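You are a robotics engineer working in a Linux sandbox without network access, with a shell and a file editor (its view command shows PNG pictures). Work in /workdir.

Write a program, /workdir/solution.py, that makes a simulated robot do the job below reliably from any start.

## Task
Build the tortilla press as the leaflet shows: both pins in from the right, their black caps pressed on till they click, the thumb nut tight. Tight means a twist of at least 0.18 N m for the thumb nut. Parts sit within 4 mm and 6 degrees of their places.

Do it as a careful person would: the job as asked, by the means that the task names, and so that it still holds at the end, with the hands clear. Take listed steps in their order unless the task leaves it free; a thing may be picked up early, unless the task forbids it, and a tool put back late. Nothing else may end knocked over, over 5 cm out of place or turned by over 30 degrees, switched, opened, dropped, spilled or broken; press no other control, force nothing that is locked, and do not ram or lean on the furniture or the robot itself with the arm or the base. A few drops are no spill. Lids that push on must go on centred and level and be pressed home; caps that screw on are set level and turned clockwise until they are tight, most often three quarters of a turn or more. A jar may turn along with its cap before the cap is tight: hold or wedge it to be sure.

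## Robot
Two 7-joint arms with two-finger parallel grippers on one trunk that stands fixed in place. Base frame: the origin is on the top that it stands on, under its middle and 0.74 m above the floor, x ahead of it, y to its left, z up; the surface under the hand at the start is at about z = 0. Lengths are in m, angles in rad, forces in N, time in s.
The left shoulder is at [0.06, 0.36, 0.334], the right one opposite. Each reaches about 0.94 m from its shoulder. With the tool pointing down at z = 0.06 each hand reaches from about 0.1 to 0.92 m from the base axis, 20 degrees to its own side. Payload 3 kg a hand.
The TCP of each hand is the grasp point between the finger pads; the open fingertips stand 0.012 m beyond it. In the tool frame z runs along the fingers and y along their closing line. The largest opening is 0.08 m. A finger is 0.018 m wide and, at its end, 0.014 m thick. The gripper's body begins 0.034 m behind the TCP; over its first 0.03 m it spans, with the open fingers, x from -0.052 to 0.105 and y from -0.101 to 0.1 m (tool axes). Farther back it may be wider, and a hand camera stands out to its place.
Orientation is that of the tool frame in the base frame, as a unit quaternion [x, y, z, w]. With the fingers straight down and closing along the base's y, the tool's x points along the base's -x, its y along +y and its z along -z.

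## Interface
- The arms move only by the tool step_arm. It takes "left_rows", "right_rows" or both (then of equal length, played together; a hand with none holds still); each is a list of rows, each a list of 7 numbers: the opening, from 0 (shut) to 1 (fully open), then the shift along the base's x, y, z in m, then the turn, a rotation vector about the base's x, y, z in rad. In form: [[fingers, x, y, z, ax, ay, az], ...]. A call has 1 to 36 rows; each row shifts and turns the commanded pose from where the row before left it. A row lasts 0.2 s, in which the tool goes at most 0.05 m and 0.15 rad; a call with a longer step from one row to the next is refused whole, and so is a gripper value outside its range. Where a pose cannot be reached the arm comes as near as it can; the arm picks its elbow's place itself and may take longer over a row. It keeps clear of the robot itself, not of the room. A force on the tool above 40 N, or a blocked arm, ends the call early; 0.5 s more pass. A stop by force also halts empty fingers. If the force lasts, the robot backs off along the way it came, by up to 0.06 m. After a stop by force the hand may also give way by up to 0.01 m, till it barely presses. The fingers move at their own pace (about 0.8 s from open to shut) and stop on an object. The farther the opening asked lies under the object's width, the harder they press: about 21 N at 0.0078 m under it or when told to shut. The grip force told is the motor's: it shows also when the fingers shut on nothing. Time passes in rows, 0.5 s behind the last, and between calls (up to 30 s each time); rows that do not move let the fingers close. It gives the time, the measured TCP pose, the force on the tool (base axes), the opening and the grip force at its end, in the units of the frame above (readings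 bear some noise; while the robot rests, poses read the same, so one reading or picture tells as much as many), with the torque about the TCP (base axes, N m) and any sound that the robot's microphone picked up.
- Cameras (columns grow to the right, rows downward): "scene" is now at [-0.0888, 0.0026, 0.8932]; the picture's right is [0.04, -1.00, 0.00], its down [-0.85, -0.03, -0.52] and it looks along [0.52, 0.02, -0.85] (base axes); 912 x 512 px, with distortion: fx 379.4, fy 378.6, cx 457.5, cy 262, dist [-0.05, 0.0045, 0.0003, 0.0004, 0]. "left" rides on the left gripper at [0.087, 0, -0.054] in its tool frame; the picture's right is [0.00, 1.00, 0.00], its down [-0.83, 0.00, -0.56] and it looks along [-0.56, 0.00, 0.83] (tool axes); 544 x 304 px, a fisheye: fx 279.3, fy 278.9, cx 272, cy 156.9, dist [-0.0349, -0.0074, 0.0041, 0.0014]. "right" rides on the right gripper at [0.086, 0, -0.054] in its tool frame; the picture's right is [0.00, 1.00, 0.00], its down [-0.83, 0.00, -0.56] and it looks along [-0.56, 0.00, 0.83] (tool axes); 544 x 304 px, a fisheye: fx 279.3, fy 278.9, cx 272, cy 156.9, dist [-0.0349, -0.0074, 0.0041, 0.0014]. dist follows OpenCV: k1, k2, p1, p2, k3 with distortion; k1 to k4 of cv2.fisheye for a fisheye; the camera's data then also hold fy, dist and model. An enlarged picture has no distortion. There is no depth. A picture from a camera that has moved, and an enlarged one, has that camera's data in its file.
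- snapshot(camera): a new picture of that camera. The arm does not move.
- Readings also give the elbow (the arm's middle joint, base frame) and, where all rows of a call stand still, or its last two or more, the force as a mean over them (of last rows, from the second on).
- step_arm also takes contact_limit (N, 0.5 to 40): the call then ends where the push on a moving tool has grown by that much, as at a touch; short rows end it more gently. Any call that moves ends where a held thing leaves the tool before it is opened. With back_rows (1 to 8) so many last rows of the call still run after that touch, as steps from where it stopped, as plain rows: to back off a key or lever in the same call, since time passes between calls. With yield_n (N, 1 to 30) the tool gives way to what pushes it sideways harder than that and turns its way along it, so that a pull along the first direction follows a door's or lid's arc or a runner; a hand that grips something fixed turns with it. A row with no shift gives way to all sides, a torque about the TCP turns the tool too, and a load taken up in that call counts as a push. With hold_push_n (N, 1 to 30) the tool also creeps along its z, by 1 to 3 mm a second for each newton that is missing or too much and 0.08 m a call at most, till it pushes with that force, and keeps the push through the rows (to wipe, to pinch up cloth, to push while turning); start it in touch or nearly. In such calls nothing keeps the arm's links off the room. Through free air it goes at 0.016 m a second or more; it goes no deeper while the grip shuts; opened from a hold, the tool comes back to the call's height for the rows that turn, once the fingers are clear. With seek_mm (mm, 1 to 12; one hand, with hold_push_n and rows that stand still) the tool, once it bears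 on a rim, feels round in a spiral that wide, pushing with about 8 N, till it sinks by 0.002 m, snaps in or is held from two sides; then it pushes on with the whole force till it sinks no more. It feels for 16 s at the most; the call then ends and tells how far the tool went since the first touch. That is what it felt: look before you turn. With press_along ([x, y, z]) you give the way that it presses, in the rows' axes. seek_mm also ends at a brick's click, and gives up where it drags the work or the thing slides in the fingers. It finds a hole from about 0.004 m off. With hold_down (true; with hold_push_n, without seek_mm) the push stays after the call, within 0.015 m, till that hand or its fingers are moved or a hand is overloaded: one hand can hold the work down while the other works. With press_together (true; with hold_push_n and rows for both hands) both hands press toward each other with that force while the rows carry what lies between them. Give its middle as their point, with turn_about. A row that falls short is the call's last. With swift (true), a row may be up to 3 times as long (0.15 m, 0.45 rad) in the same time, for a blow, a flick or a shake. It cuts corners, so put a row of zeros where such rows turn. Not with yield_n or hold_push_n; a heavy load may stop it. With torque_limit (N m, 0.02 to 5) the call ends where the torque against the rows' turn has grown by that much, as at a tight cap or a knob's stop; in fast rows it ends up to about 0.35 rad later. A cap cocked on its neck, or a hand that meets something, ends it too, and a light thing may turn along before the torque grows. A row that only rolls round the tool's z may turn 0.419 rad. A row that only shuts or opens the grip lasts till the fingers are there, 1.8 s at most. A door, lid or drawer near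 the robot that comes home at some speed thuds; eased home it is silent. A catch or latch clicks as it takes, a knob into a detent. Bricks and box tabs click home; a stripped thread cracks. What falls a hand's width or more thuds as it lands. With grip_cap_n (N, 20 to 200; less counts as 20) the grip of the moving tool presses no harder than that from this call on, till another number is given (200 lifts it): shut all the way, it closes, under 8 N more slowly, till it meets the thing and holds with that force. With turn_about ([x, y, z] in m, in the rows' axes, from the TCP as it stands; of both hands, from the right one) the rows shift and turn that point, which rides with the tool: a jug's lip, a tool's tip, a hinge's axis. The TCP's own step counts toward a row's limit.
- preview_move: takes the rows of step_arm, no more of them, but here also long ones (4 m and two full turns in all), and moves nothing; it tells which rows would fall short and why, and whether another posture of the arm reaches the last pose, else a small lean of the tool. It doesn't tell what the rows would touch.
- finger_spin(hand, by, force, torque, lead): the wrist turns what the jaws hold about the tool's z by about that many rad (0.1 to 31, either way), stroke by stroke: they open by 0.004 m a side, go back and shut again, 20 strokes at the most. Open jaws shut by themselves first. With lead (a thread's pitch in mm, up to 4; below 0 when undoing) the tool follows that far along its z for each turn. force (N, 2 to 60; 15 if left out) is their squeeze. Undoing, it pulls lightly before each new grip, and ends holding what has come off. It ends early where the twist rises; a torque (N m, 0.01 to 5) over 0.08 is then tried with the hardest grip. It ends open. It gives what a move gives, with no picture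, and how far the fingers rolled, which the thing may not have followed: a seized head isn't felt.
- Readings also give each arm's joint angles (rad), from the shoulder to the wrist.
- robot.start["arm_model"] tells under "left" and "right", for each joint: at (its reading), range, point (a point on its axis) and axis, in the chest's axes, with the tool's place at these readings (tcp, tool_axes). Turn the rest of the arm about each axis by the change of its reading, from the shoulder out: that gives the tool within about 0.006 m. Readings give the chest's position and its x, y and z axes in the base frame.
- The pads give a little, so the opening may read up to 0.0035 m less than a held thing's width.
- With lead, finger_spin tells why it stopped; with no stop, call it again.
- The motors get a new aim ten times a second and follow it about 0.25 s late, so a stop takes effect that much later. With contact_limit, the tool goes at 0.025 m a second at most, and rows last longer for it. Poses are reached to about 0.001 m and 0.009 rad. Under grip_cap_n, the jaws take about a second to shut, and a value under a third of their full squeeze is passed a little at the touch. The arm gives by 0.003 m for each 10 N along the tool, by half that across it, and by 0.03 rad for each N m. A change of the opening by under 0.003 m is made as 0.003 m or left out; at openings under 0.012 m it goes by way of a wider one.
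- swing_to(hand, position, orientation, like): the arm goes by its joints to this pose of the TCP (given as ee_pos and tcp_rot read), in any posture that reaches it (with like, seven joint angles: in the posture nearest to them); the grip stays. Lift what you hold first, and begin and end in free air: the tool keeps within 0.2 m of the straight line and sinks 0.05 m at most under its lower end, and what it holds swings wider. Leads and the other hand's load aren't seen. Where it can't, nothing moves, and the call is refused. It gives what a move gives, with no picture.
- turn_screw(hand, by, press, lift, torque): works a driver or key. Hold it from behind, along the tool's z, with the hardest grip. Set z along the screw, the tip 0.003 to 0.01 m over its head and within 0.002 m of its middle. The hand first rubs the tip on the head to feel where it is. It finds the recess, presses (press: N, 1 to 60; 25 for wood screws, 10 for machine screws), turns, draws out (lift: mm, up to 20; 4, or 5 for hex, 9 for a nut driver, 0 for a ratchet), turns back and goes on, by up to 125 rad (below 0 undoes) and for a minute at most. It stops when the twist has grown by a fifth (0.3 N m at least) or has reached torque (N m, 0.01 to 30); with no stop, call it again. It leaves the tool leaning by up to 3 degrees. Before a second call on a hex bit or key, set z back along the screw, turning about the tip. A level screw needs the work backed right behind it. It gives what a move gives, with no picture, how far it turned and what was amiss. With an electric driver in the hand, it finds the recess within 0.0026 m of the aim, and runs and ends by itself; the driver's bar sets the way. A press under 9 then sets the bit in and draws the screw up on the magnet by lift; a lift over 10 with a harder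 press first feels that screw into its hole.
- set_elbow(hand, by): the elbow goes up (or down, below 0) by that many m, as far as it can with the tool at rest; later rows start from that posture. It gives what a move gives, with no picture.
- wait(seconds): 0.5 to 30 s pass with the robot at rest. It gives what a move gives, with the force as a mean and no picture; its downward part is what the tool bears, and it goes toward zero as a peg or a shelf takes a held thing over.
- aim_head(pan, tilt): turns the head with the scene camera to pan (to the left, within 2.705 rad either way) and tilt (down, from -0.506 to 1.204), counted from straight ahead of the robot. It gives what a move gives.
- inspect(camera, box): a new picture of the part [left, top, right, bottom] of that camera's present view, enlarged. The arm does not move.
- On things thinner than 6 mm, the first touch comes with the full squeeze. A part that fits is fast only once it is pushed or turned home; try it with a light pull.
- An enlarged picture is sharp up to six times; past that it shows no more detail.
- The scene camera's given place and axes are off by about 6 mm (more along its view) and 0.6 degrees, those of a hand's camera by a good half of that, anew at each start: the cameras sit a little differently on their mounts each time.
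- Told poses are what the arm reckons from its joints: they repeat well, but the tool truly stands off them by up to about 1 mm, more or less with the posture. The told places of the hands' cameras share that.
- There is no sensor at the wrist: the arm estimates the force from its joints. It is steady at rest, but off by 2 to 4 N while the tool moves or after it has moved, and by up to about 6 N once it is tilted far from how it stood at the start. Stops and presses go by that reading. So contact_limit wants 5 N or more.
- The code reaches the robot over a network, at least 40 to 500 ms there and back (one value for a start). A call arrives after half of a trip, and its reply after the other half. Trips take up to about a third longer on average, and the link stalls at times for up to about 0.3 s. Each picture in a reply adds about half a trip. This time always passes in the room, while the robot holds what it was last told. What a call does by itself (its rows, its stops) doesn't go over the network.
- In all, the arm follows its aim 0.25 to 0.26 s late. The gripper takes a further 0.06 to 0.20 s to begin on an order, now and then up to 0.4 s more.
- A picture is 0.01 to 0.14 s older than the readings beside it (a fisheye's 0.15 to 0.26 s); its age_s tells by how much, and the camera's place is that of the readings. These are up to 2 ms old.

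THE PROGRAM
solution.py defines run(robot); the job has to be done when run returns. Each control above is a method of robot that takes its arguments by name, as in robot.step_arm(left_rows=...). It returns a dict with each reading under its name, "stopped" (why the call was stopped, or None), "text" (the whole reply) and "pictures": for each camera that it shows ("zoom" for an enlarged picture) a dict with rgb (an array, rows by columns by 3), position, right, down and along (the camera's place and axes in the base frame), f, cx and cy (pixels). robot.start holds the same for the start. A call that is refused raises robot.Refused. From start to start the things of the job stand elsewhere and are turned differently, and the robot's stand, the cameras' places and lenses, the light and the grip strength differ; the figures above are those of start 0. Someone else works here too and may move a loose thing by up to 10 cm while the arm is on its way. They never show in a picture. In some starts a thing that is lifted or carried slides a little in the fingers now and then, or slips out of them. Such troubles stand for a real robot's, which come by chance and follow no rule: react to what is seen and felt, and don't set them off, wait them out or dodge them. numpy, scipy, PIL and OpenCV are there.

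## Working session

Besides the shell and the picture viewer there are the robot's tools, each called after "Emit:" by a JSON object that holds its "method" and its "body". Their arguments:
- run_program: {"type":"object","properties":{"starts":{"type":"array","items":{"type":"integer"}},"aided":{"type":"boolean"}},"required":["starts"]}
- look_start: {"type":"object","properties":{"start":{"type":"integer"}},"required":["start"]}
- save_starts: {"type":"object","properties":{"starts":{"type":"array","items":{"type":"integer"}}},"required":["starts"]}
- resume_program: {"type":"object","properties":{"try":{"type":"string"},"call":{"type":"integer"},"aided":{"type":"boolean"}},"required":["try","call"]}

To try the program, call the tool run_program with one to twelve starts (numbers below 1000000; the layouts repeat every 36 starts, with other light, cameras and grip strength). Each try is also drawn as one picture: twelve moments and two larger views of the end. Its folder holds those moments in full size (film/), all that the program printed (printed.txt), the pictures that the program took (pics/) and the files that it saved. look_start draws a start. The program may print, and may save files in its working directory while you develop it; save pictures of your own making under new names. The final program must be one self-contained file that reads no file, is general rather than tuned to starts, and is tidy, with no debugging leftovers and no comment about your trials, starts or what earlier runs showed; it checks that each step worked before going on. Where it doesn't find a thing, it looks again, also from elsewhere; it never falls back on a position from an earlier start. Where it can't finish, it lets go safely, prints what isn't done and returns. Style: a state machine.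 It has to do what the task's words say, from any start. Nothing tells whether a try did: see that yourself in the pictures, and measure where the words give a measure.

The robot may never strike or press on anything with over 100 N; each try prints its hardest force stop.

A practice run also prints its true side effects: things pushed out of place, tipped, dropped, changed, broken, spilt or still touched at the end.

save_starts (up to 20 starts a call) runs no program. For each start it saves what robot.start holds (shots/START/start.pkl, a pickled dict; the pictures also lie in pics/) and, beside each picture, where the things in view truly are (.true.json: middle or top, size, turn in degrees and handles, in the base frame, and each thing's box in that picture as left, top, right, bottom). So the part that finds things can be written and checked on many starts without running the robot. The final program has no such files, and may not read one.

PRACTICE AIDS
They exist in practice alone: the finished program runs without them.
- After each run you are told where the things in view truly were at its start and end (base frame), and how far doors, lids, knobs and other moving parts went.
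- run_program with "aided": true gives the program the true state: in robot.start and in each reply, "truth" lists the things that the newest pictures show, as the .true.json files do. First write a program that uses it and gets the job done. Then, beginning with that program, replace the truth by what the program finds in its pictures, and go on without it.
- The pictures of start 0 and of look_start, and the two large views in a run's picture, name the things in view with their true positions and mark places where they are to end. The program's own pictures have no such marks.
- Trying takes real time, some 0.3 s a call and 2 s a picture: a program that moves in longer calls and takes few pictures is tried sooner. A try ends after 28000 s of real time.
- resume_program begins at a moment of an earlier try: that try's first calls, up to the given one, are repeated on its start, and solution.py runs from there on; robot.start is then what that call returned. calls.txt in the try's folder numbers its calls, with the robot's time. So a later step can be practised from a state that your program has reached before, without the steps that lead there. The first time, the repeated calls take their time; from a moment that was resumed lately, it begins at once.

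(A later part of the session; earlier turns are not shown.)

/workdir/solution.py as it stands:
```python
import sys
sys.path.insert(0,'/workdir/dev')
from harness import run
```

```bash
cd /workdir && cat exp/n1.py && grep -n "finger_spin\|spin" -A1 runs/043_start32/printed.txt | cut -c1-420 | tail -20; cat dev/harness.py
```

```text
arm=job.arm; tool=job.wrench
def yaw():
    r=robot.inspect(camera=arm.name,box=[100,50,450,300])
    return [(x['name'][:5],x['yaw']) for x in r.get('truth',[]) if 'nut' in x['name'] or 'lever' in x['name']]
out=lambda *a: log('EXP',*a)
out(yaw())
for k in range(10):
    end=(40-k%2*60-k*11%30)*DEG
    arm.go(tool@spin(Z,end-20*DEG),settle=0); arm.grip(0); t0=arm.twist
    arm.move(tool@spin(Z,end),settle=0); t1=arm.twist; w=arm.width
    arm.command('wait',seconds=1); t2=arm.twist
    arm.command('wait',seconds=4); t3=arm.twist
    arm.grip(NUT_OPENING); t4=arm.twist
    out('creep',round(end/DEG),np.round([t1-t4,t2-t4,t3-t4,t0-t4],2),mm(w))
out(yaw())
for shut in (0,1):
  for lim in (0.15,0.2,0.25,0.3,0.35):
    res=[]
    for k in range(4):
        end=(40-k%2*60-k*11%30)*DEG
        arm.go(tool@spin(Z,end-40*DEG),settle=0)
        if shut: arm.grip(0)
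        rows=[[0,0,0,0,0,-0.05]]*14
        s=arm.command('step_arm',**arm.rows(np.array(rows)),torque_limit=lim); arm.aim=arm.pose; t1=arm.twist
        arm.grip(NUT_OPENING); res.append((bool(s),round(float(t1-arm.twist),2)))
    out('limit',shut,lim,res)
out(yaw())
arm.go(tool)
for tq in (0.2,0.25,0.3,0.4):
    s=arm.command('finger_spin',hand=arm.name,by=1.5,force=60,torque=tq); arm.aim=arm.pose
    out('spin',tq,s,yaw()); arm.opening=NUT_OPENING; arm.go(tool)
"""Development wrapper: logs calls and fits, saves checkpoints. solution.py: from harness import run"""
import sys, os, json, pickle, time, traceback
sys.path.insert(0,'/workdir/dev')
import sol; from sol import *
from dv import overlay
np.set_printoptions(precision=2,suppress=True,linewidth=200)
CFG=json.load(open('/workdir/dev/cfg.json'))
LOG=None; T0=time.time()
def log(*a):
    if LOG: print(*a,file=LOG,flush=True)
    else: print(*a)
def mm(v): return (np.asarray(v)*1000).round(1)
def show(d): return f'{mm(d[:3])} {(np.asarray(d[3:])/DEG).round(1)}'
class Proxy:
    def __init__(s,robot,n=0): s.robot,s.n,s.start,s.Refused=robot,n,robot.start,robot.Refused
    def __getattr__(s,name):
        def call(**k):
            s.n+=1
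            try: r=getattr(s.robot,name)(**k)
            except s.Refused as e: log(f'  #{s.n} {name} REFUSED {e}'); raise
            if CFG.get('truth') and name=='inspect':
                for x in r.get('truth',[]):
                    if CFG['truth'] in x['name']: log('   TRUTH',{k:v for k,v in x.items() if k in('name','centre','yaw','tilt')})
            if name!='inspect':
                o={a:b for a,b in k.items() if not a.endswith('rows') and a not in('like','orientation','position','hand')}
                for h in('left','right'):
                    if k.get('hand')==h or h+'_rows' in k:
                        rows=np.array(k.get(h+'_rows',[[0]*7])); m=f"{len(rows)}r {mm(rows[:,1:4].sum(0))}" if h+'_rows' in k else name
                        log(f"  #{s.n} t{r['t']:.0f} {h[0]} {m} {o or ''} -> {mm(r[h+'_ee_pos'])} F{np.round(r[h+'_ft_force'],1)} w{r[h+'_gripper_width']*1000:.1f}"+(f" G{r[h+'_grasp_force']:.0f}" if r[h+'_grasp_force']>3 else ''),'STOP' if r['stopped'] else '')
                odd=[l for l in r['text'].split('\n') if l.strip() and not l.startswith(('left_','right_','t:','chest','head')) and 'joints allow' not in l and not l.startswith('stops so far')]
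                if odd: log('     ',' | '.join(odd).replace("; the commanded pose now lies on the row's line, as far along as the tool got",'').replace('the force on the tool changed by as much as was asked','touch')[:500])
            return r
        return call
KNOWN={'stopped','text','t','pictures','truth','chest position','chest axes','head pan, tilt'}
GLOB={id(v):k for k,v in vars(sol).items() if isinstance(v,Kind)}; GLOB.update({id(v.shape):k+'.shape' for k,v in vars(sol).items() if isinstance(v,Kind)})
class P(pickle.Pickler):
    def persistent_id(s,o): return 'robot' if isinstance(o,Proxy) else GLOB.get(id(o))
class U(pickle.Unpickler):
    robot=None
    def persistent_load(s,k): return s.robot if k=='robot' else eval(k,vars(sol))
def load(path,robot=None):
    u=U(open(path,'rb')); u.robot=robot; return u.load()
def save(obj,path): P(open(path,'wb')).dump(obj)
ROBOT=None; N=[0]
def picture(tag,view,bodies,screen):
    N[0]+=1; os.makedirs('ov',exist_ok=True)
    cv2.imwrite(f'ov/{ROBOT.n if ROBOT else 0:04}_{tag}.jpg',overlay(view,bodies,screen)[...,::-1])
def wrap():
    r0,s0,g0,c0,p0=sol.resight,sol.sight_load,sol.register,sol.confirm,sol.plan_move
    def keep(tag,*a):
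        if CFG.get('keep'): os.makedirs('fits',exist_ok=True); save(a,f'fits/{ROBOT.n:04}_{tag}.pkl')
    def resight(world,thing,views):
        keep('see',world,thing,views); b=thing.pose; ok=r0(world,thing,views)
        log(f'   resight {thing.kind.name} {ok} {thing.score:.2f} d',show(step_between(b,thing.pose)),'at',mm(thing.position),thing.pose[:3,2].round(2)); picture('see',views[-1],[thing],world.solids(thing)); return ok
    def sight_load(arm,view):
        keep('load',arm,view); b=arm.load.grasp; ok=s0(arm,view); t=arm.load.thing
        log(f'   load {ok} {t.score:.2f} d',show(step_between(b,arm.load.grasp))); picture('load',view,[t],arm.cell.world.solids(t)); return ok
    def register(world,views,head,arm=None):
        keep('reg',world,views,head,arm); b=world.base.pose; s=g0(world,views,head,arm)
        sh=lambda v:'%.0f/%.0f'%tuple(np.sum([edges_found(t,v,world.solids(t),.8*MM) for t in world.press],0))
        log(f'   register {s:.2f} {views and sh(views[-1])} {sh(head)} d',show(step_between(b,world.base.pose)),'at',mm(world.base.position),'head',mm(head.stance.position))
        for v,t in(((views or [head])[-1],'reg'),(head,'head')): picture(t,v,world.press,Solids.join([v.screen,world.solids(*world.press)]))
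        return s
    b0=sol.Job.confirm_built
    def confirm_built(job,name,views):
        keep('conf',job,name,views); s=b0(job,name,views); t=job.built.get(name,job.part); screen=job.world.solids(t); nom=job.world.base.pose@STEPS_BY_NAME[name].seat
        log(f'   confirm {name} {s:.2f}',*['%.2f/%.2f/%.1f'%support(t,[v],screen) for v in views[-2:]],'off',show(step_between(t.kind.matched(nom,t.pose),t.pose))); picture('conf',views[-2:][0],[t],screen)
        return s
    sol.Job.confirm_built=confirm_built
    def plan_move(cell,thing,site,*a):
        t=time.time(); p=p0(cell,thing,site,*a); tilt=lambda v:int(np.degrees(np.arccos(np.clip(-v.tool[2,2],-1,1)))+.5)
        log(f'   plan {thing.kind.name} {mm(thing.position)} {time.time()-t:.0f}s',p and f'{p.arm.name} {p.cost:.1f} g {p.grasp.cost:.1f} {p.grasp.family} pick {p.pick.cost:.1f}/{tilt(p.pick)} place {p.place.cost:.1f}/{tilt(p.place)} {"askew" if p.origin.askew else ""} {"" if p.site is site else mm(p.site.pose[:3,3])}'); return p
    sol.resight,sol.sight_load,sol.register,sol.plan_move=resight,sight_load,register,plan_move
    f0=sol.Search.find
    def find(self,kinds,*a):
        n=len(self.world.things); t=time.time(); m=f0(self,kinds,*a)
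        if len(kinds)<4: keep('find',self.world,self.views,self.low,self.high,kinds,n)
        log(f'   find {time.time()-t:.0f}s',' | '.join(f'{t.kind.name} {t.score:.2f} {(t.position*1000).round().astype(int)}' for t in self.world.things[n:]),'MISSING' if m else '',[k.name for k in m] or '',*(['leads',*[f'{t.kind.name} {t.score:.2f} {(t.position*1000).round().astype(int)}' for t in sorted(self.leads,key=lambda t:-t.score)[:3]]] if m else []))
        if len(kinds)<4 and kinds[0].holds: [picture(f'find{i}',v,self.world.things[n:],Solids()) for i,v in enumerate(self.views[-3:])]
        return m
    sol.Search.find=find
sol.Load.__new__.__defaults__=(Z,)
def upgrade(job):
    for a in job.cell.arms:
        a.__dict__.setdefault('exits',[]); a.model.middle=(a.model.low+a.model.high)/2
        m=a.model; inward=m.axes[5]*-np.sign(m.axes[5,1]*m.points[0,1]); off=(m.centres[9:14]-m.points[5])@inward; m.centres[9:14]+=(abs(off)-off)[:,None]*inward
        if not hasattr(a.model,'keep_out'): a.model.keep_out=a.model.column.grown(25*MM)
    for k,v in dict(sounds='',random=np.random.default_rng(0),shunned=[],searched=[],keep_out=Solids.join([a.model.keep_out for a in job.cell.arms])).items(): job.cell.__dict__.setdefault(k,v)
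    job.world.__dict__.setdefault('misses',[])
    for k,v in dict(seen=job.plan and job.plan.origin.pose,beside=None,wrench=None,risked=None,effort=0,retries=0,surveyed=True,placed=False,secured=False,arm=job.plan.arm if job.plan else job.cell.right).items(): job.__dict__.setdefault(k,v)
def inject(job,name,done):
    """drop=state:step,step.. opens the fingers once there (dev only)"""
    for item in CFG.get('drop','').split(';'):
        if item:
            st,steps=item.split(':'); n=len(job.built)
            if st==name and n not in done and (steps=='all' or str(n) in steps.split(',')):
                done.add(n); a=job.arm; log('INJECT drop',job.step.name,mm(job.part.position)); a.grip(a.width+12*MM); a.grip(0); return job.recover
def run(robot):
    global LOG,ROBOT
    LOG=open('log.txt','w'); wrap(); ROBOT=robot=Proxy(robot); os.makedirs('ck',exist_ok=True)
    nt=[0]
    def pr(*a): log('PRINT',*a); print(*a); nt[0]+=not str(a[0]).startswith(('twists','Another'))
    sol.print=pr
    if 'arm_model' not in robot.start or robot.start['t']>0:
        robot.n=int(os.path.basename(CFG['ck']).split('_')[0]); job,name=load(CFG['ck'],robot); upgrade(job); state=getattr(job,CFG.get('state') or name)
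    else: job=Job(robot); state=job.survey_table
    done=set()
    try:
        if CFG.get('exp'):
            g=dict(globals(),job=job,robot=robot); exec(open(CFG['exp']).read(),g); return
        while state:
            name=state.__name__; st=STEPS[len(job.built)].name if len(job.built)<len(STEPS) else 'end'
            log(f'== #{robot.n} {name} [{st}] real {time.time()-T0:.0f} cpu {time.process_time():.0f}')
            save((job,name),f'ck/{robot.n:04}_{name}.pkl')
            if CFG.get('stop')==[st,name] or os.path.exists('halt') or os.path.exists('/workdir/halt'): break
            state=inject(job,name,done) or job.advance(state)
            if nt[0]>int(CFG.get('maxt',99)): break
    except Exception:
        log(traceback.format_exc()); print(traceback.format_exc()[-300:])
    log(f'== #{robot.n} end built {len(job.built)} real {time.time()-T0:.0f} cpu {time.process_time():.0f}'); print('built',len(job.built))
```

```bash
cd /workdir && grep -n "finger_spin" -A2 runs/043_start32/log.txt | cut -c1-420 | tail -20
```

```text
224:  #904 t1613 l finger_spin {'by': 1.5, 'force': 60, 'torque': 0.2} -> [588.6  23.9 153.7] F[-0.1  1.  -0.5] w42.9 STOP
225-      fingers rolled: 0.314 | strokes: 2 | stopped: the twist at the wrist rose to the torque asked for
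226-EXP spin 0.2 the twist at the wrist rose to the torque asked for [('press', 90.0), ('thumb', 59.0)]
--
228:  #907 t1629 l finger_spin {'by': 1.5, 'force': 60, 'torque': 0.25} -> [587.5  23.8 152.8] F[0.4 0.7 0.2] w42.9 STOP
229-      fingers rolled: 0.314 | strokes: 2 | stopped: the twist at the wrist rose to the torque asked for
230-EXP spin 0.25 the twist at the wrist rose to the torque asked for [('press', 90.0), ('thumb', 58.0)]
--
232:  #910 t1639 l finger_spin {'by': 1.5, 'force': 60, 'torque': 0.3} -> [586.1  24.  153.8] F[1.4 1.5 1.3] w42.1 
233-      fingers rolled: 1.501 | strokes: 2
234-EXP spin 0.3 None [('press', 90.0), ('thumb', 59.0)]
--
236:  #913 t1651 l finger_spin {'by': 1.5, 'force': 60, 'torque': 0.4} -> [587.8  23.7 153.9] F[-1.4  1.7  0.8] w42.1 
237-      fingers rolled: 1.501 | strokes: 2
238-EXP spin 0.4 None [('press', 90.0), ('thumb', 59.0)]
```

```bash
cd /workdir && cat src/70_grasps.py
```

```text
# ---------------------------------------------------------------- planning how to take and to place

PAD_MIDDLE = 3.5 * MM
PAD = np.mgrid[-7.5:8, 0:1, -3.5:11].reshape(3, -1).T * MM
HAND_CORNERS = np.concatenate(HAND.hulls + [FINGER.hulls[0] * (1, 0, 1)])
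HAND_PROBES = np.concatenate(HAND.hulls + [HAND.skin[::17, 0]])
FINGER_PROBES = np.concatenate(FINGER.hulls)
LENS = 0.087, 0, -0.054
HOVER = 60 * MM
RISE = 40 * MM
GOOD_GAP = 18 * MM
LAY_BY_COST, EASY_COST, FAIR_COST, DEAD_END = 1.5, 4.5, 12, 50
DRAG = 35 * MM

Grasp = namedtuple('Grasp', 'tool width cost family')
Visit = namedtuple('Visit', 'cost tool opening empty loaded')
Plan = namedtuple('Plan', 'cost arm grasp origin pick site place')


class Site(namedtuple('Site', 'pose way run tilt askew', defaults=(-Z, 4 * MM, 92 * DEG, 0.0))):
    """Where a thing is taken or put: it comes in along `way` over the last `run`, and the hand may lean by `tilt`
    at the most. A thing that lies `askew` to that pose by some angle is turned into it by the closing fingers."""

    @property
    def entry(self):
        return frame(-self.way * self.run)

    @property
    def above(self):
        return frame(Z * RISE) @ self.entry

    def mouth(self, kind):
        """Where the thing's leading end is as it begins to go in."""
        lead = (kind.corners @ self.pose[:3, :3].T @ self.way).max()
        return self.pose[:3, 3] + self.way * (lead - self.run)


def backed(tool, length):
    """The tool pose drawn back along the fingers."""
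    return tool @ frame(-Z * length)


def tool_axes(closing, approach):
    return np.array([np.cross(closing, approach), closing, approach]).T


@cache
def grasps_of(kind, spares):
    """Every way to take such a thing: the tool's pose in its frame, its width there, and a demerit."""
    grasps = []
    for number, hold in enumerate(hold for hold in kind.holds if spares or not hold.spare):
        signs = (1,) if kind.turned or len(kind.twins) > 1 and not hold.axis[2] else (1, -1)
        pitches = (0,) if kind.turned and hold.axis[2] else range(0, 360, 10)
        length = np.linalg.norm(hold.slide)
        slides = np.linspace(-1, 1, 2 * int(np.ceil(length / (12 * MM))) + 1) * (length > 0)
        for sign, pitch, slide, depth in itertools.product(signs, pitches, slides, np.arange(0, 10, 1.5) * MM):
            closing = sign * hold.axis
            approach = turn(closing * pitch * DEG) @ (-X if closing[2] else -Z)
            tool = frame(hold.aim + slide * hold.slide - (PAD_MIDDLE + depth) * approach, tool_axes(closing, approach))
            touch = PAD[hold.covers(apply(tool, PAD))]
            span = np.linalg.norm(np.ptp(touch, axis=0)) if len(touch) else 0
            if span > 6.5 * MM:
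                crowding = max(1 - kind.shape.solids.distances(apply(tool, [LENS])).min() / (30 * MM), 0)
                cost = 2 * max(1 - span / (15 * MM), 0) + depth / (16 * MM) + slide ** 2 * length / (50 * MM)
                cost += 3 * crowding + hold.spare
                grasps.append(Grasp(tool, hold.width, cost, (number, sign, pitch, round(slide * length / 0.03))))
    tools, solids = np.array([grasp.tool for grasp in grasps]), kind.shape.solids
    clear = HAND.cloud.gaps(tools, solids, GOOD_GAP) > 4 * MM
    for finger in range(2):
        poses = np.array([grasp.tool @ finger_poses(grasp.width + 2 * MM)[finger] for grasp in grasps])
        clear &= FINGER.cloud.gaps(poses, solids, MM) > 0.5 * MM
    return [grasp for grasp, ok in zip(grasps, clear) if ok]


def presses_of(kind):
    """Ways to set the edge of the shut fingertips against the upper end of a turned thing."""
    end = frame(Z * kind.corners[:, 2].max())
    return [Grasp(end @ frame(rotation=tool_axes(side * Y, turn(Y * lean * DEG) @ X)) @ placed(-9 * side, 0, -12),
                  0.0, abs(lean - 30) / 20, (lean, side)) for lean in (20, 30, 40, 50) for side in (1, -1)]


def least_gaps(shape, paths, solids):
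    """For each of several paths (columns) the least room round the shape at any of their poses (rows)."""
    paths = np.array(paths)
    return shape.cloud.gaps(paths.reshape(-1, 4, 4), solids, GOOD_GAP).reshape(paths.shape[:2]).min(0)


class Field:
    """Rough distances to some solids, laid out round a point for quick lookups."""

    PITCH, SIZE = 3 * MM, np.array([150, 150, 100])

    def __init__(self, solids, point):
        self.low = np.r_[point[:2] - self.PITCH * self.SIZE[:2] / 2, -2 * self.PITCH]
        self.distances = np.full(self.SIZE, GOOD_GAP, np.float32)
        for i, (pose, half) in enumerate(zip(solids.poses, solids.halves)):
            reach = np.abs(pose[:3, :3]) @ half + GOOD_GAP
            box = tuple(slice(a, b + 1) for a, b in zip(*self.cells(pose[:3, 3] + np.array([-reach, reach]))))
            points = np.moveaxis(np.mgrid[box], 0, -1) * self.PITCH + self.low
            near = solids.pick([i]).distances(points.reshape(-1, 3)).reshape(points.shape[:3])
            self.distances[box] = np.minimum(self.distances[box], near)

    def cells(self, points):
        return np.clip((points - self.low) / self.PITCH + 0.5, 0, self.SIZE - 1).astype(np.int32)

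    def gaps(self, poses, probes):
        """The least distance of the probes (shared, or a set for each pose) at each pose."""
        cells = self.cells(probes @ poses[:, :3, :3].transpose(0, 2, 1) + poses[:, None, :3, 3])
        return self.distances[cells[..., 0], cells[..., 1], cells[..., 2]].min(1)


class Access:
    """How a hand can stand at a site, for each grasp (rows) and each equal turn of the thing (columns).

    The other arm counts as parked unless its solids are given; `leeway` is taken off the room that is asked for."""

    def __init__(self, cell, thing, site, grasps, beside=None, leeway=0.0):
        self.cell, self.site, self.grasps, self.beside, self.leeway = cell, site, grasps, beside, leeway
        self.room, self.mouth = cell.world.obstacles(thing), site.mouth(thing.kind)
        self.turns = thing.kind.levelled(site.pose) @ thing.kind.symmetries
        self.holds = np.array([grasp.tool for grasp in grasps])
        self.visits, self.refusals = {}, Counter()

    @cached_property
    def leans(self):
        """What the lean of the hand costs; infinite where it's too much or the hand is under the table."""
        heights = (self.turns[:, 2] @ self.holds).reshape(-1, 4)
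        tilts = np.arccos(np.clip(-heights[:, 2], -1, 1))
        lowest = (heights[:, :3] @ HAND_CORNERS.T).min(1) + heights[:, 3]
        possible = (tilts < self.site.tilt) & (lowest > 0.5 * MM - self.leeway)
        return np.where(possible, 0.7 * tilts ** 2 + 2 * np.abs(heights[:, 1]), np.inf).reshape(len(self.holds), -1)

    @cached_property
    def hopes(self):
        """Rough costs: those of the lean and of the room round the hand."""
        field = Field(Solids.join([self.room, self.cell.keep_out]), self.site.pose[:3, 3])
        hopes = self.leans.copy()
        for index, grasp in enumerate(self.grasps):
            possible = np.isfinite(hopes[index])
            if possible.any():
                tools = self.turns[possible] @ grasp.tool
                fingers = np.concatenate([apply(pose, FINGER_PROBES) for pose in finger_poses(grasp.width + 4 * MM)])
                palm = field.gaps(tools, HAND_PROBES)
                free = (palm > -self.leeway) & (field.gaps(tools, fingers) > -MM - self.leeway)
                hopes[index, possible] += np.where(free, self.palm_cost(palm), np.inf)
        return hopes

    @staticmethod
    def palm_cost(gaps):
        return 1.2 * (1 - gaps / GOOD_GAP) + 1.5 * np.maximum(1 - gaps / (6 * MM), 0)

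    def visit(self, arm, index):
        """The best way for this arm to stand there with that grasp, or None."""
        family = arm, self.grasps[index].family
        if (arm, index) not in self.visits and self.refusals[family] < 4:
            tools, costs, openings = self.fitting(arm, index)
            visit = self.visits[arm, index] = self.reaching(arm, tools, costs, openings) if len(tools) else None
            self.refusals[family] += 0 if visit else 2 if len(tools) else 0.5
        return self.visits.get((arm, index))

    def best(self, arm):
        """The best way for this arm to stand there with any of the grasps, or None."""
        visits = [visit._replace(cost=visit.cost + grasp.cost) for index, grasp in enumerate(self.grasps)
                  for visit in [self.visit(arm, index)] if visit]
        return min(visits, key=lambda visit: visit.cost, default=None)

    def obstacles(self, arm):
        return Solids.join([self.room, self.beside or arm.other.parked])

    def fitting(self, arm, index):
        """The tool poses for that grasp in which the hand has room to come and go, their costs and openings."""
        grasp, site = self.grasps[index], self.site
        chosen = np.argsort(self.hopes[index])[:min(np.isfinite(self.hopes[index]).sum(), 24)]
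        chosen = chosen[arm.model.may_reach(self.turns[chosen] @ grasp.tool)]
        tools, costs = self.turns[chosen] @ grasp.tool, self.leans[index, chosen]
        for shunned in self.cell.shunned:
            costs = costs + 3 * ((np.linalg.norm(tools[:, :3, 3] - shunned[:3, 3], axis=1) < 25 * MM)
                                 & (np.einsum('nij,ij->n', tools[:, :3, :3], shunned[:3, :3]) > 2.8))
        solids = Solids.join([self.obstacles(arm), self.cell.keep_out])
        empty = [backed(tools, HOVER * share) for share in (0, 0.2, 0.5, 1)]
        loaded = [(frame() + site.entry) / 2 @ tools, site.entry @ tools,
                  (site.entry + site.above) / 2 @ tools, site.above @ tools]
        palm = least_gaps(HAND, empty + loaded, solids)
        shut = least_gaps(FINGER, [path @ finger for path in loaded for finger in finger_poses(grasp.width)], solids)
        openings = grasp.width + (np.array([16, 10, 6]) + 15 * site.askew) * MM * (grasp.width > 0)
        gaps = np.array([least_gaps(FINGER, [path @ finger for path in empty[:3] for finger in finger_poses(opening)],
                                    solids) for opening in openings])
        free = (np.minimum(gaps, shut) > 0.8 * MM - self.leeway) & (palm > 1.8 * MM - self.leeway)
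        tight = np.where(free, np.maximum(1 - gaps / (4 * MM), 0), np.inf) + [[0], [0.2], [0.6]]
        keep = free.any(0)
        return tools[keep], (costs + self.palm_cost(palm) + tight.min(0))[keep], openings[tight.argmin(0)][keep]

    def reaching(self, arm, tools, costs, openings):
        """The best of the tool poses that the arm can reach and come to, or None."""
        room, above = self.obstacles(arm), self.site.above @ tools
        postures, strains = arm.postures(tools, room)
        ends = []
        for poses in (backed(tools, HOVER), above):
            end, reached = arm.model.solve(poses, postures, 8)
            strains = np.maximum(strains, np.where(reached, arm.strain(end, room), np.inf))
            ends.append(end)
        trespass = 12 * np.maximum(-arm.side * tools[:, 1, 3] - 0.15, 0)
        costs = costs + strains + trespass + [not arm.camera.sees(pose, self.mouth, room) for pose in above]
        best = costs.argmin()
        if np.isinf(costs[best]):
            return None
        return Visit(costs[best], tools[best], openings[best], ends[0][best], ends[1][best])


def plan_transfer(start, end):
    """The best grasp that serves at both sites, or None."""
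    grasps, best, found = start.grasps, None, 0
    hopes = [grasp.cost for grasp in grasps] + start.hopes.min(1) + end.hopes.min(1)
    arms = start.cell.arms_for((start.site.pose + end.site.pose)[:3, 3] / 2)
    for index in np.argsort(hopes):
        if np.isinf(hopes[index]) or best and (found > 8 or hopes[index] > best.cost - 0.5):
            break
        for arm in arms:
            pick = start.visit(arm, index)
            place = pick and end.visit(arm, index)
            if place:
                plan = Plan(grasps[index].cost + pick.cost + place.cost, arm, grasps[index],
                            start.site, pick, end.site, place)
                best, found = min(best or plan, plan, key=lambda p: p.cost), found + 1
                if plan.cost < hopes[index] + 1.5:
                    break
    return best


def free_spots(world, thing, radius):
    """Level places with room for a thing of that radius: on each surface the best toward either side."""
    others = [other for other in world.things if other is not thing]
    rims = np.concatenate([apply(other.pose, other.shape.edges[:, 0]) for other in others])
    skin = np.concatenate([apply(other.pose, other.shape.skin[:, 0]) for other in others])
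    grid = np.mgrid[0.34:0.7:0.005, -0.3:0.3:0.005, 0:1].reshape(3, -1).T
    solids = Solids.join([other.solids for other in others])
    tops = solids.poses[:, 2, 3] + solids.halves[:, 2]
    covered = (np.abs(solids.local(grid)[..., :2]) < solids.halves[:, None, :2]).all(2)
    firm = (solids.poses[:, 2, 2] > 0.999) & (solids.halves[:, :2].min(1) > 14.5 * MM)
    grid[:, 2] = (covered * (tops * firm)[:, None]).max(0)
    for seat in world.seats(TALL_POST) + world.seats(DOWEL):
        grid = grid[np.linalg.norm(grid[:, :2] - seat[:2, 3], axis=1) > 0.04]
    spots = {}
    for level in np.unique(grid[grid[:, 2] < 0.08, 2]):
        points = grid[grid[:, 2] == level]
        rim, wall = (cKDTree(things[:, :2]).query(points[:, :2])[0]
                     for things in (rims[rims[:, 2] > level - MM], skin[skin[:, 2] > level + 2 * MM]))
        for side in (-1, 1):
            merits = np.minimum(wall, 0.07) - 0.3 * np.linalg.norm(points[:, :2] - (0.5, 0.2 * side), axis=1)
            merits[(rim < min(radius + 4 * MM, 0.05)) | (wall < radius + 12 * MM)] = -np.inf
            if np.isfinite(merits.max()):
                spots[level, merits.argmax()] = points[merits.argmax()]
    return list(spots.values())


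def lay_bys(world, thing):
    """Sites where the thing could be put down for a while."""
    kind = thing.kind
    for up in kind.rests:
        rolls = kind.turned and not up[2]
        radius = np.linalg.norm(np.cross(kind.corners, up), axis=1).max() + 15 * MM * rolls
        for spot in free_spots(world, thing, radius):
            if np.linalg.norm(spot[:2] - thing.position[:2]) > 20 * MM:
                for yaw in (0,) if kind.turned and up[2] else (0, 90, 180, 270):
                    yield Site(kind.resting(up, spot, yaw * DEG))


def origin_of(world, thing):
    """The site where a thing lies; out of a seat it has to be drawn some way."""
    base = world.base.pose
    for step in STEPS:
        if step.kind is thing.kind and distance(base @ step.seat, thing.pose) < 12 * MM:
            return Site(thing.pose, base[:3, :3] @ step.way, step.run + 4 * MM)
    seated = any(distance(seat, thing.pose) < 20 * MM for seat in world.seats(thing.kind))
    return Site(thing.pose, run=22 * MM) if seated else Site(thing.pose)


def skewed_origins(world, thing):
    """Sites at which the closing fingers would turn the thing: laid flat if it leans, tipped if it's small."""
    origin, kind, up = origin_of(world, thing), thing.kind, thing.pose[2, :3]
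    face = np.round(up / np.abs(up).max() * 0.6)
    if not kind.turned and 8 * DEG < angle_between(face, up) < 30 * DEG:
        yield origin._replace(pose=thing.pose @ frame(rotation=turn_onto(face, up)), askew=angle_between(face, up))
    if kind.radius < 35 * MM and origin.run < 5 * MM:
        top = frame(thing.position + Z * max(thing.corners[:, 2].max() - thing.position[2] - 5 * MM, 0))
        for angle, heading in itertools.product(np.array([14, 28]) * DEG, np.arange(0, 360, 45) * DEG):
            tipping = top @ spin(turn(Z * heading) @ X, angle) @ inverse(top)
            yield origin._replace(pose=tipping @ thing.pose, askew=angle)


def touches_on(thing, way, lean):
    """Ways to set the shut fingertips on top of a thing, as tool poses with their demerits and families:
    upright near its middle, or else leaning along the way, anywhere."""
    skin = apply(thing.pose, thing.shape.skin[:, 0])
    long_axis = thing.pose[:3, np.ptp(thing.kind.corners, axis=0).argmax()] * thing.kind.radius
    shifts = [way * aside * MM for aside in (0, 4, 7)] + [long_axis * share for share in (-0.8, -0.5, 0.5, 0.8) if lean]
    tips = np.concatenate([apply(finger, FINGER.hulls[0]) for finger in finger_poses(0)])
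    for (number, shift), yaw in itertools.product(enumerate(shifts), range(0, 360, 15)):
        spot, rotation = thing.position + shift, turn(np.cross(Z, way) * lean) @ turn(Z * yaw * DEG) @ turn(Y * np.pi)
        spot[2] = skin[np.linalg.norm((skin - spot)[:, :2], axis=1) < 12 * MM, 2].max(initial=0)
        turned = tips @ rotation.T
        yield frame(spot - turned[turned[:, 2] < turned[:, 2].min() + 2 * MM].mean(0), rotation), number / 2, (yaw, number)


def plan_drag(cell, thing):
    """How shut fingertips, set on top of a thing, can draw it out of a tight spot; None if there's no way."""
    pose, skin = thing.kind.levelled(thing.pose), apply(thing.pose, thing.shape.skin[:, 0])
    solids = Solids.join([cell.world.solids(thing)] + [arm.model.column for arm in cell.arms])
    tops = solids.poses[:, 2, 3] + (np.abs(solids.poses[:, 2, :3]) * solids.halves).sum(1)
    under = (solids.distances(skin - 2 * MM * Z).min(1) < -MM) & (tops < thing.position[2])
    walls = solids.pick((tops > skin[:, 2].min() + 3 * MM) & ~under)
    ways = np.array([turn(Z * angle * DEG) @ X for angle in range(0, 360, 15)])
    gaps = np.array([thing.shape.cloud.gaps(np.array([shifted(thing.pose, way * DRAG * share) for way in ways]),
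                                            walls, DRAG) for share in (0, 0.2, 0.6, 1)])
    merits = gaps.sum(0) + cell.random.uniform(0, 5 * MM, len(ways))
    merits -= np.maximum(np.abs(thing.position[:2] + DRAG * ways[:, :2] - (0.48, 0)) - (0.2, 0.42), 0).sum(1)
    for lean, index in itertools.product(np.array([0, 30, 45, 60]) * DEG, np.argsort(-merits)[:6]):
        if gaps[:, index].min() > min(gaps[0, index], 0) - MM:
            way = ways[index]
            touches = [Grasp(inverse(pose) @ tool, 0.0, *rest) for tool, *rest in touches_on(thing, way, lean)]
            access = Access(cell, thing, Site(shifted(pose, way * DRAG), way, DRAG, lean + 20 * DEG), touches)
            for arm in cell.arms_for(thing.position):
                if visit := access.best(arm):
                    return arm, visit, way * DRAG
    return None


def plan_from(cell, thing, origin, site, beside, spares):
    """How to bring the thing to the site, or else to a lay-by from where it's easier; None if there's no way."""
    grasps = grasps_of(thing.kind, spares)
    demerits = np.array([grasp.cost for grasp in grasps])
    start, end = Access(cell, thing, origin, grasps), Access(cell, thing, site, grasps, beside)
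    best = plan_transfer(start, end)
    if best and best.cost < EASY_COST or np.isinf(start.hopes).all():
        return best

    def hope(stop):
        return sum((demerits + stop.leans.min(1) + access.hopes.min(1)).min() for access in (start, end))

    stops = [Access(cell, thing, lay_by, grasps) for lay_by in lay_bys(cell.world, thing)]
    found = 0
    for stop in sorted(stops, key=hope):
        if found > 3 or hope(stop) + LAY_BY_COST >= (best.cost if best else np.inf):
            break
        first = plan_transfer(start, stop)
        second = first and plan_transfer(stop, end)
        if first:
            cost = max(first.cost, second.cost) + 0.3 * min(first.cost, second.cost) if second else first.cost + DEAD_END
            plan = first._replace(cost=cost + LAY_BY_COST)
            best, found = min(best or plan, plan, key=lambda p: p.cost), found + bool(second)
    return best


def plan_move(cell, thing, site, beside=None):
    """The best way to bring the thing to the site, with unusual grasps only where the usual ones won't do."""
    origin, best = origin_of(cell.world, thing), None
    options = [(origin, False), (origin, True), *((skewed, False) for skewed in skewed_origins(cell.world, thing))]
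    for start, spares in options:
        if best and best.cost < FAIR_COST:
            break
        if plan := plan_from(cell, thing, start, site, beside, spares):
            plan = plan._replace(cost=plan.cost + 4 * start.askew)
            best = min(best or plan, plan, key=lambda p: p.cost)
    return best
```

```bash
cd /workdir && cat src/80_survey.py src/85_sight.py src/35_world.py
```

```text
# ---------------------------------------------------------------- surveying the table

def blocks(*bounds):
    """Boxes from their bounds in mm."""
    shape = Shape(1000)
    for xs, ys, zs in bounds:
        shape.box(xs, ys, zs)
    return shape.solids


ENVELOPE = blocks(((-400, 1300), (-900, 900), (-50, 0)), ((-400, 1300), (548, 700), (0, 1500)),
                  ((-400, 1300), (-900, -510), (0, 300)), ((-130, 50), (-50, 50), (0, 1000)))
UNSEEN_PARTS = blocks(((280, 900), (-500, 540), (0, 125)))
UNSEEN_STAND = blocks(((80, 380), (-260, 310), (0, 270)))
OVERVIEWS = [((0.5, 0.17), 0, 0.29), ((0.46, 0.13), -90 * DEG, 0.29)]


def patch(centre, half, heights=(0, 0.04)):
    """The corners of a level box."""
    return np.array([(centre[0] + a * half[0], centre[1] + b * half[1], z)
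                     for a in (-1, 1) for b in (-1, 1) for z in heights])


def scene_views(cell, low=TABLE[0], high=TABLE[1]):
    """Park the arms, and take enlarged pictures of the scene camera that cover that part of the table."""
    cell.park()
    counts = np.ceil(np.subtract(high, low) / (0.24, 0.35))
    size = np.subtract(high, low) / counts
    return [cell.look(cell.head, np.eye(4), patch(low + size * (i + 0.5, j + 0.5), size / 2 + 0.015), cell.head_stance)
            for i in range(int(counts[0])) for j in range(int(counts[1]))]


def standpoint():
    return Estimate(shift=0.5 * MM, rotation=0.03 * DEG)


def region(spot, reach):
    """The corners of the part of the table that lies within reach of the spot."""
    return np.clip([spot[:2] - reach, spot[:2] + reach], *TABLE)


def survey(cell):
    """Find the press base, calibrate the cameras on it, and find what stays put; gives the views taken."""
    world = cell.world
    world.room, world.things = Solids.join([ENVELOPE, UNSEEN_PARTS, UNSEEN_STAND]), []
    views = scene_views(cell)
    base = sight_base(views, (0.3, -0.25), (0.72, 0.25))
    if not base:
        raise Trouble('the press base is not to be seen')
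    calibrate(views, [base], [2, 2, 1.5, 1], [(views[0], base.pose)])
    take_white(views, base)
    world.things.append(base)
    unseen = [UNSEEN_STAND] * len(Search(world, views, (0.1, -0.25), (0.45, 0.25)).find([LEAFLET], FAINT))
    world.room = Solids.join([ENVELOPE, UNSEEN_PARTS, *unseen])
    tiles, sightings = [], []
    for arm in cell.arms:
        for (x, y), heading, range_ in OVERVIEWS:
            spot = np.array([x, base.position[1] + y * arm.side, 0.13])
            if not arm.stand_to_see(spot, range_, heading * arm.side, 20 * DEG):
                continue
            stance = standpoint()
            view = arm.look(patch(base.position, (0.14, 0.1), [0.032]), stance)
            seen = sight_base([view], *region(base.position, 0.04))
            if seen:
                sightings.append((view, seen.pose))
            middles = [np.array([x, base.position[1] + y * arm.side, 0]) for x in (0.27, 0.46, 0.66) for y in (0.19, 0.39)]
            tiles += [arm.look(patch(middle, (0.115, 0.115)), stance) for middle in middles]
        arm.park()
    if len({id(view.mount) for view, _ in sightings}) < len(cell.arms):
        raise Trouble('a hand camera does not see the press base')
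    views += [view for view, _ in sightings]
    calibrate(views, [base], [2, 2, 1.5, 1], sightings)
    take_white(views, base)
    views += tiles
    world.room = Solids.join([ENVELOPE, *unseen])
    for stand in world.all(LEAFLET):
        world.things.remove(stand)
        fits = [Search(world, views).settle(LEAFLET, stand.pose @ placed(x, 0, 0)) for x in range(-15, 16, 5)]
        world.things.append(max(fits, key=lambda fitted: fitted.score))
    if Search(world, views).find([PIN_BOARD, POST_BOARD], FAINT):
        raise Trouble('the boards with the parts are not to be seen')
    calibrate(views, [thing for thing in world.things if thing.kind is not LEAFLET], [3, 2, 1.5, 1])
    return views


def blind_spot(world, views, low, high, visited):
    """The middle of the part of the table that the views show least well, away from the spots already visited."""
    xs, ys = (np.arange(a, b, 0.02) for a, b in zip(low, high))
    points = np.stack(np.meshgrid(xs, ys, [0.015]), -1).reshape(-1, 3)
    screen, sharpness = world.screen(), {}
    for _ in range(3):
        points[screen.distances(points).min(0) < 5 * MM, 2] += 0.025
    for view in views:
        shown = in_sight(view, points, screen) * np.minimum(view.f / np.linalg.norm(points - view.eye, axis=1) * MM, 3)
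        sharpness[id(view.stance)] = np.maximum(sharpness.get(id(view.stance), 0), shown)
    lack = 0.6 ** sum(sharpness.values()) * (points[:, 2] < 0.08)
    for stand in world.all(LEAFLET):
        lack *= stand.solids.distances(points * (1, 1, 0.3)).min(0) > 0.016
    lack *= np.hypot(points[:, 0] - 0.06, np.abs(points[:, 1]) - 0.36) > 0.12
    for spot in visited:
        lack[np.linalg.norm(points - spot, axis=1) < 0.09] *= 0.2
    nearness = np.exp(-((points[:, None] - points[None]) ** 2).sum(2) / 0.08 ** 2)
    return points[(nearness @ lack * (lack > 0)).argmax()]


def look_closely(cell, spot, half):
    """Two views of a patch of the table by a hand's camera, from different sides; failing that, the scene camera's."""
    arm, views = cell.arms_for(spot)[0], []
    arm.other.park()
    for _ in range(2):
        if any(arm.stand_to_see(spot, range_, earlier=views) for range_ in (0.16 + half, 0.15, 0.34)):
            views.append(arm.look(patch(spot, (half, half), spot[2] + np.array([-0.02, 0.02])), standpoint()))
    return views or scene_views(cell, spot[:2] - half, spot[:2] + half)


def find_near(world, kind, views, spot, reach, tips=()):
    """Look for such a thing near a spot, lying flat or else leaning; tells whether it was found."""
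    return any(not Search(world, views, *region(spot, reach), leaning=leaning, tips=tips).find([kind], least)
               for leaning, least in ((False, SURE), (True, SURE), (False, (LIKELY + PLAIN) / 2)))


def hunt(cell, kinds, views, low=TABLE[0], high=TABLE[1], looks=20):
    """Search the views for these things. While some are missing, look closely at what might be one of them, or
    else at what the views show least well; gives the kinds that stay missing."""
    world, search, visited = cell.world, Search(cell.world, views, low, high), cell.searched
    missing = search.find(kinds)
    if 0 < len(missing) < len(kinds):
        missing = search.find(missing)
    leads = search.leads
    for look in range(looks):
        if not missing:
            break
        lead = max((lead for lead in leads if lead.kind in missing), key=lambda lead: lead.score, default=None)
        if lead and lead.score > (FAINT if look % 2 else PLAIN):
            close = look_closely(cell, lead.position, lead.kind.radius + 0.03)
            if find_near(world, lead.kind, close, lead.position, 0.03, [lead.pose]):
                missing.remove(lead.kind)
            leads = [other for other in leads if distance(other.pose, lead.pose) > 0.02]
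        else:
            visited.append(blind_spot(world, views, low, high, visited))
            close = look_closely(cell, visited[-1], 0.11)
            search = Search(world, close, *region(visited[-1], 0.11))
            missing = search.find(missing)
            leads = leads + search.leads
        views = views + close
    cell.searched = visited if missing else []
    return missing


def seek(cell, thing):
    """Look afresh for a thing: where it was last known, round there, and all over the table."""
    world, kind, spot = cell.world, thing.kind, thing.position
    world.things.remove(thing)
    views = look_closely(cell, spot, kind.radius + 0.05)
    if resight(world, thing, views) and thing.score - world.distrust(thing) > LIKELY:
        world.things.append(thing)
    elif not find_near(world, kind, views, spot, 0.05):
        views += scene_views(cell)
        if hunt(cell, [kind], views, *region(spot, 0.15), looks=5) and not find_near(world, kind, views, spot, 0.14):
            hunt(cell, [kind], views)


def seek_press(cell):
    """Make sure that the press stands where it's believed to, and else find it again."""
    world, base = cell.world, cell.world.base
    cell.park()
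    if register(world, [], witness(cell)) < PLAIN:
        bare = World()
        low, high = region(base.position, 0.12)
        if Search(bare, scene_views(cell, low - 0.1, high + 0.1), low, high).find([BASE], FAINT):
            raise Trouble('the press is not to be seen')
        turns = [bare.base.pose, bare.base.pose @ HALF_TURNS[2]]
        base.move_to(max(turns, key=lambda pose: pose[:3, 0] @ base.pose[:3, 0]))


# ---------------------------------------------------------------- close looks

def around(points, margin):
    return np.concatenate([points + margin * side * axis for side in (-1, 1) for axis in (X, Y, Z)])


def promise(thing, views, screen):
    """A quick and rough rating of a thing's pose."""
    found, expected = np.sum([edges_found(thing, view, screen, 2 * MM) for view in views], 0)
    return found / (expected + 5)


def confirm(thing, views, screen, reaches):
    """Fit a thing within what is believed of it; gives how well the views then bear it out."""
    fit([Match(view, thing) for view in views], [thing], screen, np.array(reaches) * MM)
    edges, colour, _ = support(thing, views, screen)
    thing.score = edges * min(1, 0.5 + colour)
    return thing.score


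def right_way_round(cap, view):
    """How plainly the view shows a cap's mouth and groove where its pose has them; below 0 if at the other end."""
    eye = unit(apply(inverse(cap.pose), view.eye))

    def brightness(radii, angles, heights):
        points = np.stack(np.broadcast_arrays(radii * np.cos(angles), radii * np.sin(angles), heights), -1)
        return np.log(view.colours(view.project(apply(cap.pose, points * MM)), 1).mean(-1))

    side = brightness(9, np.arctan2(eye[1], eye[0]) + np.linspace(-1, 1, 15)[:, None], np.linspace(-6, 6, 121))
    dips = np.median(np.minimum(side[:, :-16], side[:, 16:]) - side[:, 8:-8], 0)
    middle, rim = np.median(brightness(np.array([[2], [6]]), np.arange(0, 6, 0.25), 9 * np.sign(eye[2])), 1)
    return np.tanh(5 * (dips[-40:].max() - dips[:40].max() + (0.2 - rim + middle) * eye[2]))


def resight(world, thing, views):
    """Bring a loose thing's pose up to date from close views; tells whether it's still about there."""
    kind, screen = thing.kind, world.solids(thing)
    guesses = [thing.pose] + [thing.pose @ alike for alike in kind.lookalikes if kind.radius < 0.04 or kind is LEVER]
    level = [world.at_rest(Thing(kind, guess), 12 * MM, thing) for guess in guesses]
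    guesses += [pose for pose, guess in zip(level, guesses) if kind.misfit(pose, guess)[1] > 3 * DEG]
    fits = []
    for guess, reaches in [(thing.pose, [1.5, 1, 0.7])] + [(guess, [5, 4, 3, 2, 1.5, 1]) for guess in guesses]:
        free = Thing(kind, guess).believe(0.6 * reaches[0] * MM, min(15 * DEG, 1.2 * reaches[0] * MM / kind.radius))
        confirm(free, views, screen, reaches)
        rest = Thing(kind, world.at_rest(free, 3 * MM, thing))
        if rest.pose is not free.pose:
            rest.believe((3 * MM, 3 * MM, 0.2 * MM), (0.05 * DEG, 0.05 * DEG, 5 * DEG))
            rest.score = confirm(rest, views, screen, reaches[-4:]) + 0.05
        fits += [free, rest]

    def merit(fitted):
        if kind is CAP:
            return fitted.score + 0.2 * right_way_round(fitted, views[-1])
        return fitted.score - 0.2 * (kind is LEVER and kind.misfit(fitted.pose, thing.pose)[1] > 45 * DEG)

    best = max(fits, key=merit)
    if best.score > PLAIN:
        thing.pose, thing.score = kind.matched(best.pose, thing.pose), best.score
    return best.score > PLAIN


def contact(arm):
    """The points of a pad, in the tool's frame, that bear on the load."""
    pad = apply(arm.pose, PAD + Y * (arm.width / 2 - 1.5 * MM))
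    return PAD[arm.load.thing.solids.distances(pad).min(0) < 0.5 * MM]


def girth(thing, view):
    """The length of a thing's outline in the view."""
    return cv2.arcLength(cv2.convexHull(np.clip(view.project(thing.corners), 0, view.size).astype(np.float32)), True)


def sight_load(arm, view):
    """Bring up to date how the load sits in the fingers; tells whether the view shows it there.
    It is taken to have stayed put, or else to have pitched and slid down, and only then to have slid otherwise."""
    (thing, grasp, down), tool = arm.load, arm.pose
    screen, pivot = arm.cell.world.solids(thing), np.r_[contact(arm), [PAD_MIDDLE * Z]].mean(0)
    pitch = max(4 * MM / thing.kind.radius, 2.5 * DEG)
    pitches = np.arange(-int(35 * DEG / pitch), 35 * DEG / pitch) * pitch

    def fitted(guess, way, along, across):
        axes = tool[:3, :3] @ turn_onto(Z, way)
        guess.believe(np.array([across, 0.3, along]) * MM, np.array([0.4, 1.5 * along, 0.6]) * DEG, axes)
        confirm(guess, [view], screen, [3, 2, 1.5, 1, 0.7, 0.5][2 * (along < 1):])
        shrinkage = min(girth(guess, view) / girth(thing, view), 1) ** 0.5
        slid, turned = np.linalg.norm(step_between(guess.pose, thing.pose).reshape(2, 3), axis=1)
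        return guess.score * shrinkage - min(15 * slid, 0.06) - 0.17 * turned - 0.02 * (along + across), guess

    def likeliest(shifts):
        slips = [Thing(thing.kind, tool @ frame(pivot, turn(Y * pitch)) @ frame(shift * MM - pivot) @ grasp)
                 for shift in shifts for pitch in pitches]
        slips.sort(key=lambda slip: promise(slip, [view], screen) * girth(slip, view) ** 0.5)
        return [Thing(thing.kind, thing.pose), *slips[-4:]]

    fits = [fitted(Thing(thing.kind, thing.pose), Z, 0.25, 0.25)]
    if fits[0][1].score < 0.85:
        for way in np.unique(unit(np.array([down, -tool[2, :3]]) * (1, 0, 1)).round(1), axis=0):
            fits += [fitted(guess, unit(way), 2, 0.2) for guess in likeliest(np.arange(-6, 31, 3)[:, None] * way)]
    if max(guess.score for _, guess in fits) < LIKELY:
        fits += [fitted(guess, Z, 2, 2) for guess in likeliest(np.mgrid[-9:10:3, 0:1, -6:10:3].reshape(3, -1).T)]
    best = max(fits, key=lambda pair: pair[0])[1]
    if best.score > FAINT:
        thing.pose, thing.score = best.pose, best.score
        arm.hold(thing)
    return best.score > FAINT


def witness(cell):
    """A picture of the whole press by the scene camera."""
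    corners = apply(cell.world.base.pose, patch((0, 0), (0.15, 0.13), (0, 0.14)))
    return cell.look(cell.head, np.eye(4), corners, Estimate(shift=0.6 * MM, rotation=LOCKED))


def register(world, views, head, arm=None):
    """Set the press, with all that is built into it, where a hand's views and the scene camera's show it;
    gives how well they do. The load of the arm, if one is given, is fitted along with it."""
    base = world.base
    base.move_to(BASE.resting(Z, base.position * (1, 1, 0), np.arctan2(*base.pose[1::-1, 0])))
    base.believe(np.array([2, 2, 0.5]) * MM, np.array([0.05, 0.05, 0.6]) * DEG)
    matches = [Match(view, thing) for thing in world.press for view in (*views, head)]
    loads = [arm.load.thing] if arm else []
    for load in loads:
        load.believe(np.array([0.7, 0.2, 0.3]) * MM, np.array([0.2, 0.3, 0.3]) * DEG, arm.pose[:3, :3])
    fit(matches + [Match(view, load) for load in loads for view in (views[-1], head)], [base, head.stance, *loads],
        world.solids(*world.press, *loads), np.array([4, 3, 2, 1.5, 1, 0.7]) * MM)
    for load in loads:
        arm.hold(load)
    shares = np.array([edges_found(thing, view, world.solids(thing), 0.8 * MM) for view, thing in matches])
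    return (shares[:, 0].sum() + 6) / (shares[:, 1].sum() + 10)


class Thing(Estimate):
    """Something on the table."""

    def __init__(self, kind, pose):
        super().__init__(pose, kind.shape)
        self.kind, self.fitted, self.score = kind, False, 0.0

    @property
    def corners(self):
        return apply(self.pose, self.kind.corners)


class World:
    """The room's fixed obstacles, the things on the table, and the places where a thing was looked for in vain."""

    def __init__(self):
        self.room, self.things, self.misses = Solids(), [], []

    def solids(self, *ignored):
        return Solids.join([thing.solids for thing in self.things if thing not in ignored])

    def obstacles(self, *ignored):
        return Solids.join([self.room, self.solids(*ignored)])

    def screen(self):
        """What may hide a place from a camera."""
        return Solids.join([self.solids(), *(stand.solids.grown(6 * MM) for stand in self.all(LEAFLET))])

    def distrust(self, thing):
        """A demerit for a thing at a place where it was missed before, or at a socket that is made for others."""
        sockets = [seat[:2, 3] for kind in (SHORT_POST, DOWEL) if not self.seats(thing.kind) for seat in self.seats(kind)]
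        return 0.12 * (sum(np.linalg.norm(miss - thing.position) < 10 * MM for miss in self.misses)
                       + sum(np.linalg.norm(socket - thing.position[:2]) < 8 * MM for socket in sockets))

    @property
    def base(self):
        return self.all(BASE)[0]

    @property
    def press(self):
        return [self.base, *self.base.riders]

    def all(self, kind):
        return [thing for thing in self.things if thing.kind is kind]

    def level_under(self, thing, *ignored):
        """The height of the level surface that is nearest under the thing."""
        corners = thing.corners
        bottom = corners[:, 2].min()
        foot = corners[corners[:, 2] < bottom + 2 * MM].mean(0)
        solids = self.solids(thing, *ignored)
        tops = solids.poses[:, 2, 3] + solids.halves[:, 2]
        under = (np.abs(solids.local(foot[None])[:, 0, :2]) < solids.halves[:, :2]).all(1)
        return tops[under & (solids.poses[:, 2, 2] > 0.99) & (tops < bottom + 3 * MM)].max(initial=0)

    def seats(self, kind):
        return [board.pose @ seat for board in self.things for seat in board.kind.seats.get(kind, ())]

    def at_rest(self, thing, doubt, *ignored):
        """The thing's pose set level on its surface or in its seat, if it's within `doubt` of that."""
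        kind, pose = thing.kind, thing.pose
        up = pose[2, :3]
        if kind.turned and abs(up[2]) < 0.5:
            face, bottom = unit(up * (1, 1, 0)), -np.hypot(*kind.corners[:, :2].T).max()
        else:
            face = np.round(up)
            bottom = (kind.corners @ face).min()
        seats = [seat[2, 3] for seat in self.seats(kind) if np.linalg.norm(seat[:3, 3] - thing.position) < 8 * MM]
        height = seats[0] if seats else self.level_under(thing, *ignored) - bottom
        if angle_between(face, up) < doubt / max(kind.radius, 20 * MM) and abs(pose[2, 3] - height) < doubt:
            return frame((*pose[:2, 3], height), turn_onto(pose[:3, :3] @ face, Z) @ pose[:3, :3])
        return pose
```

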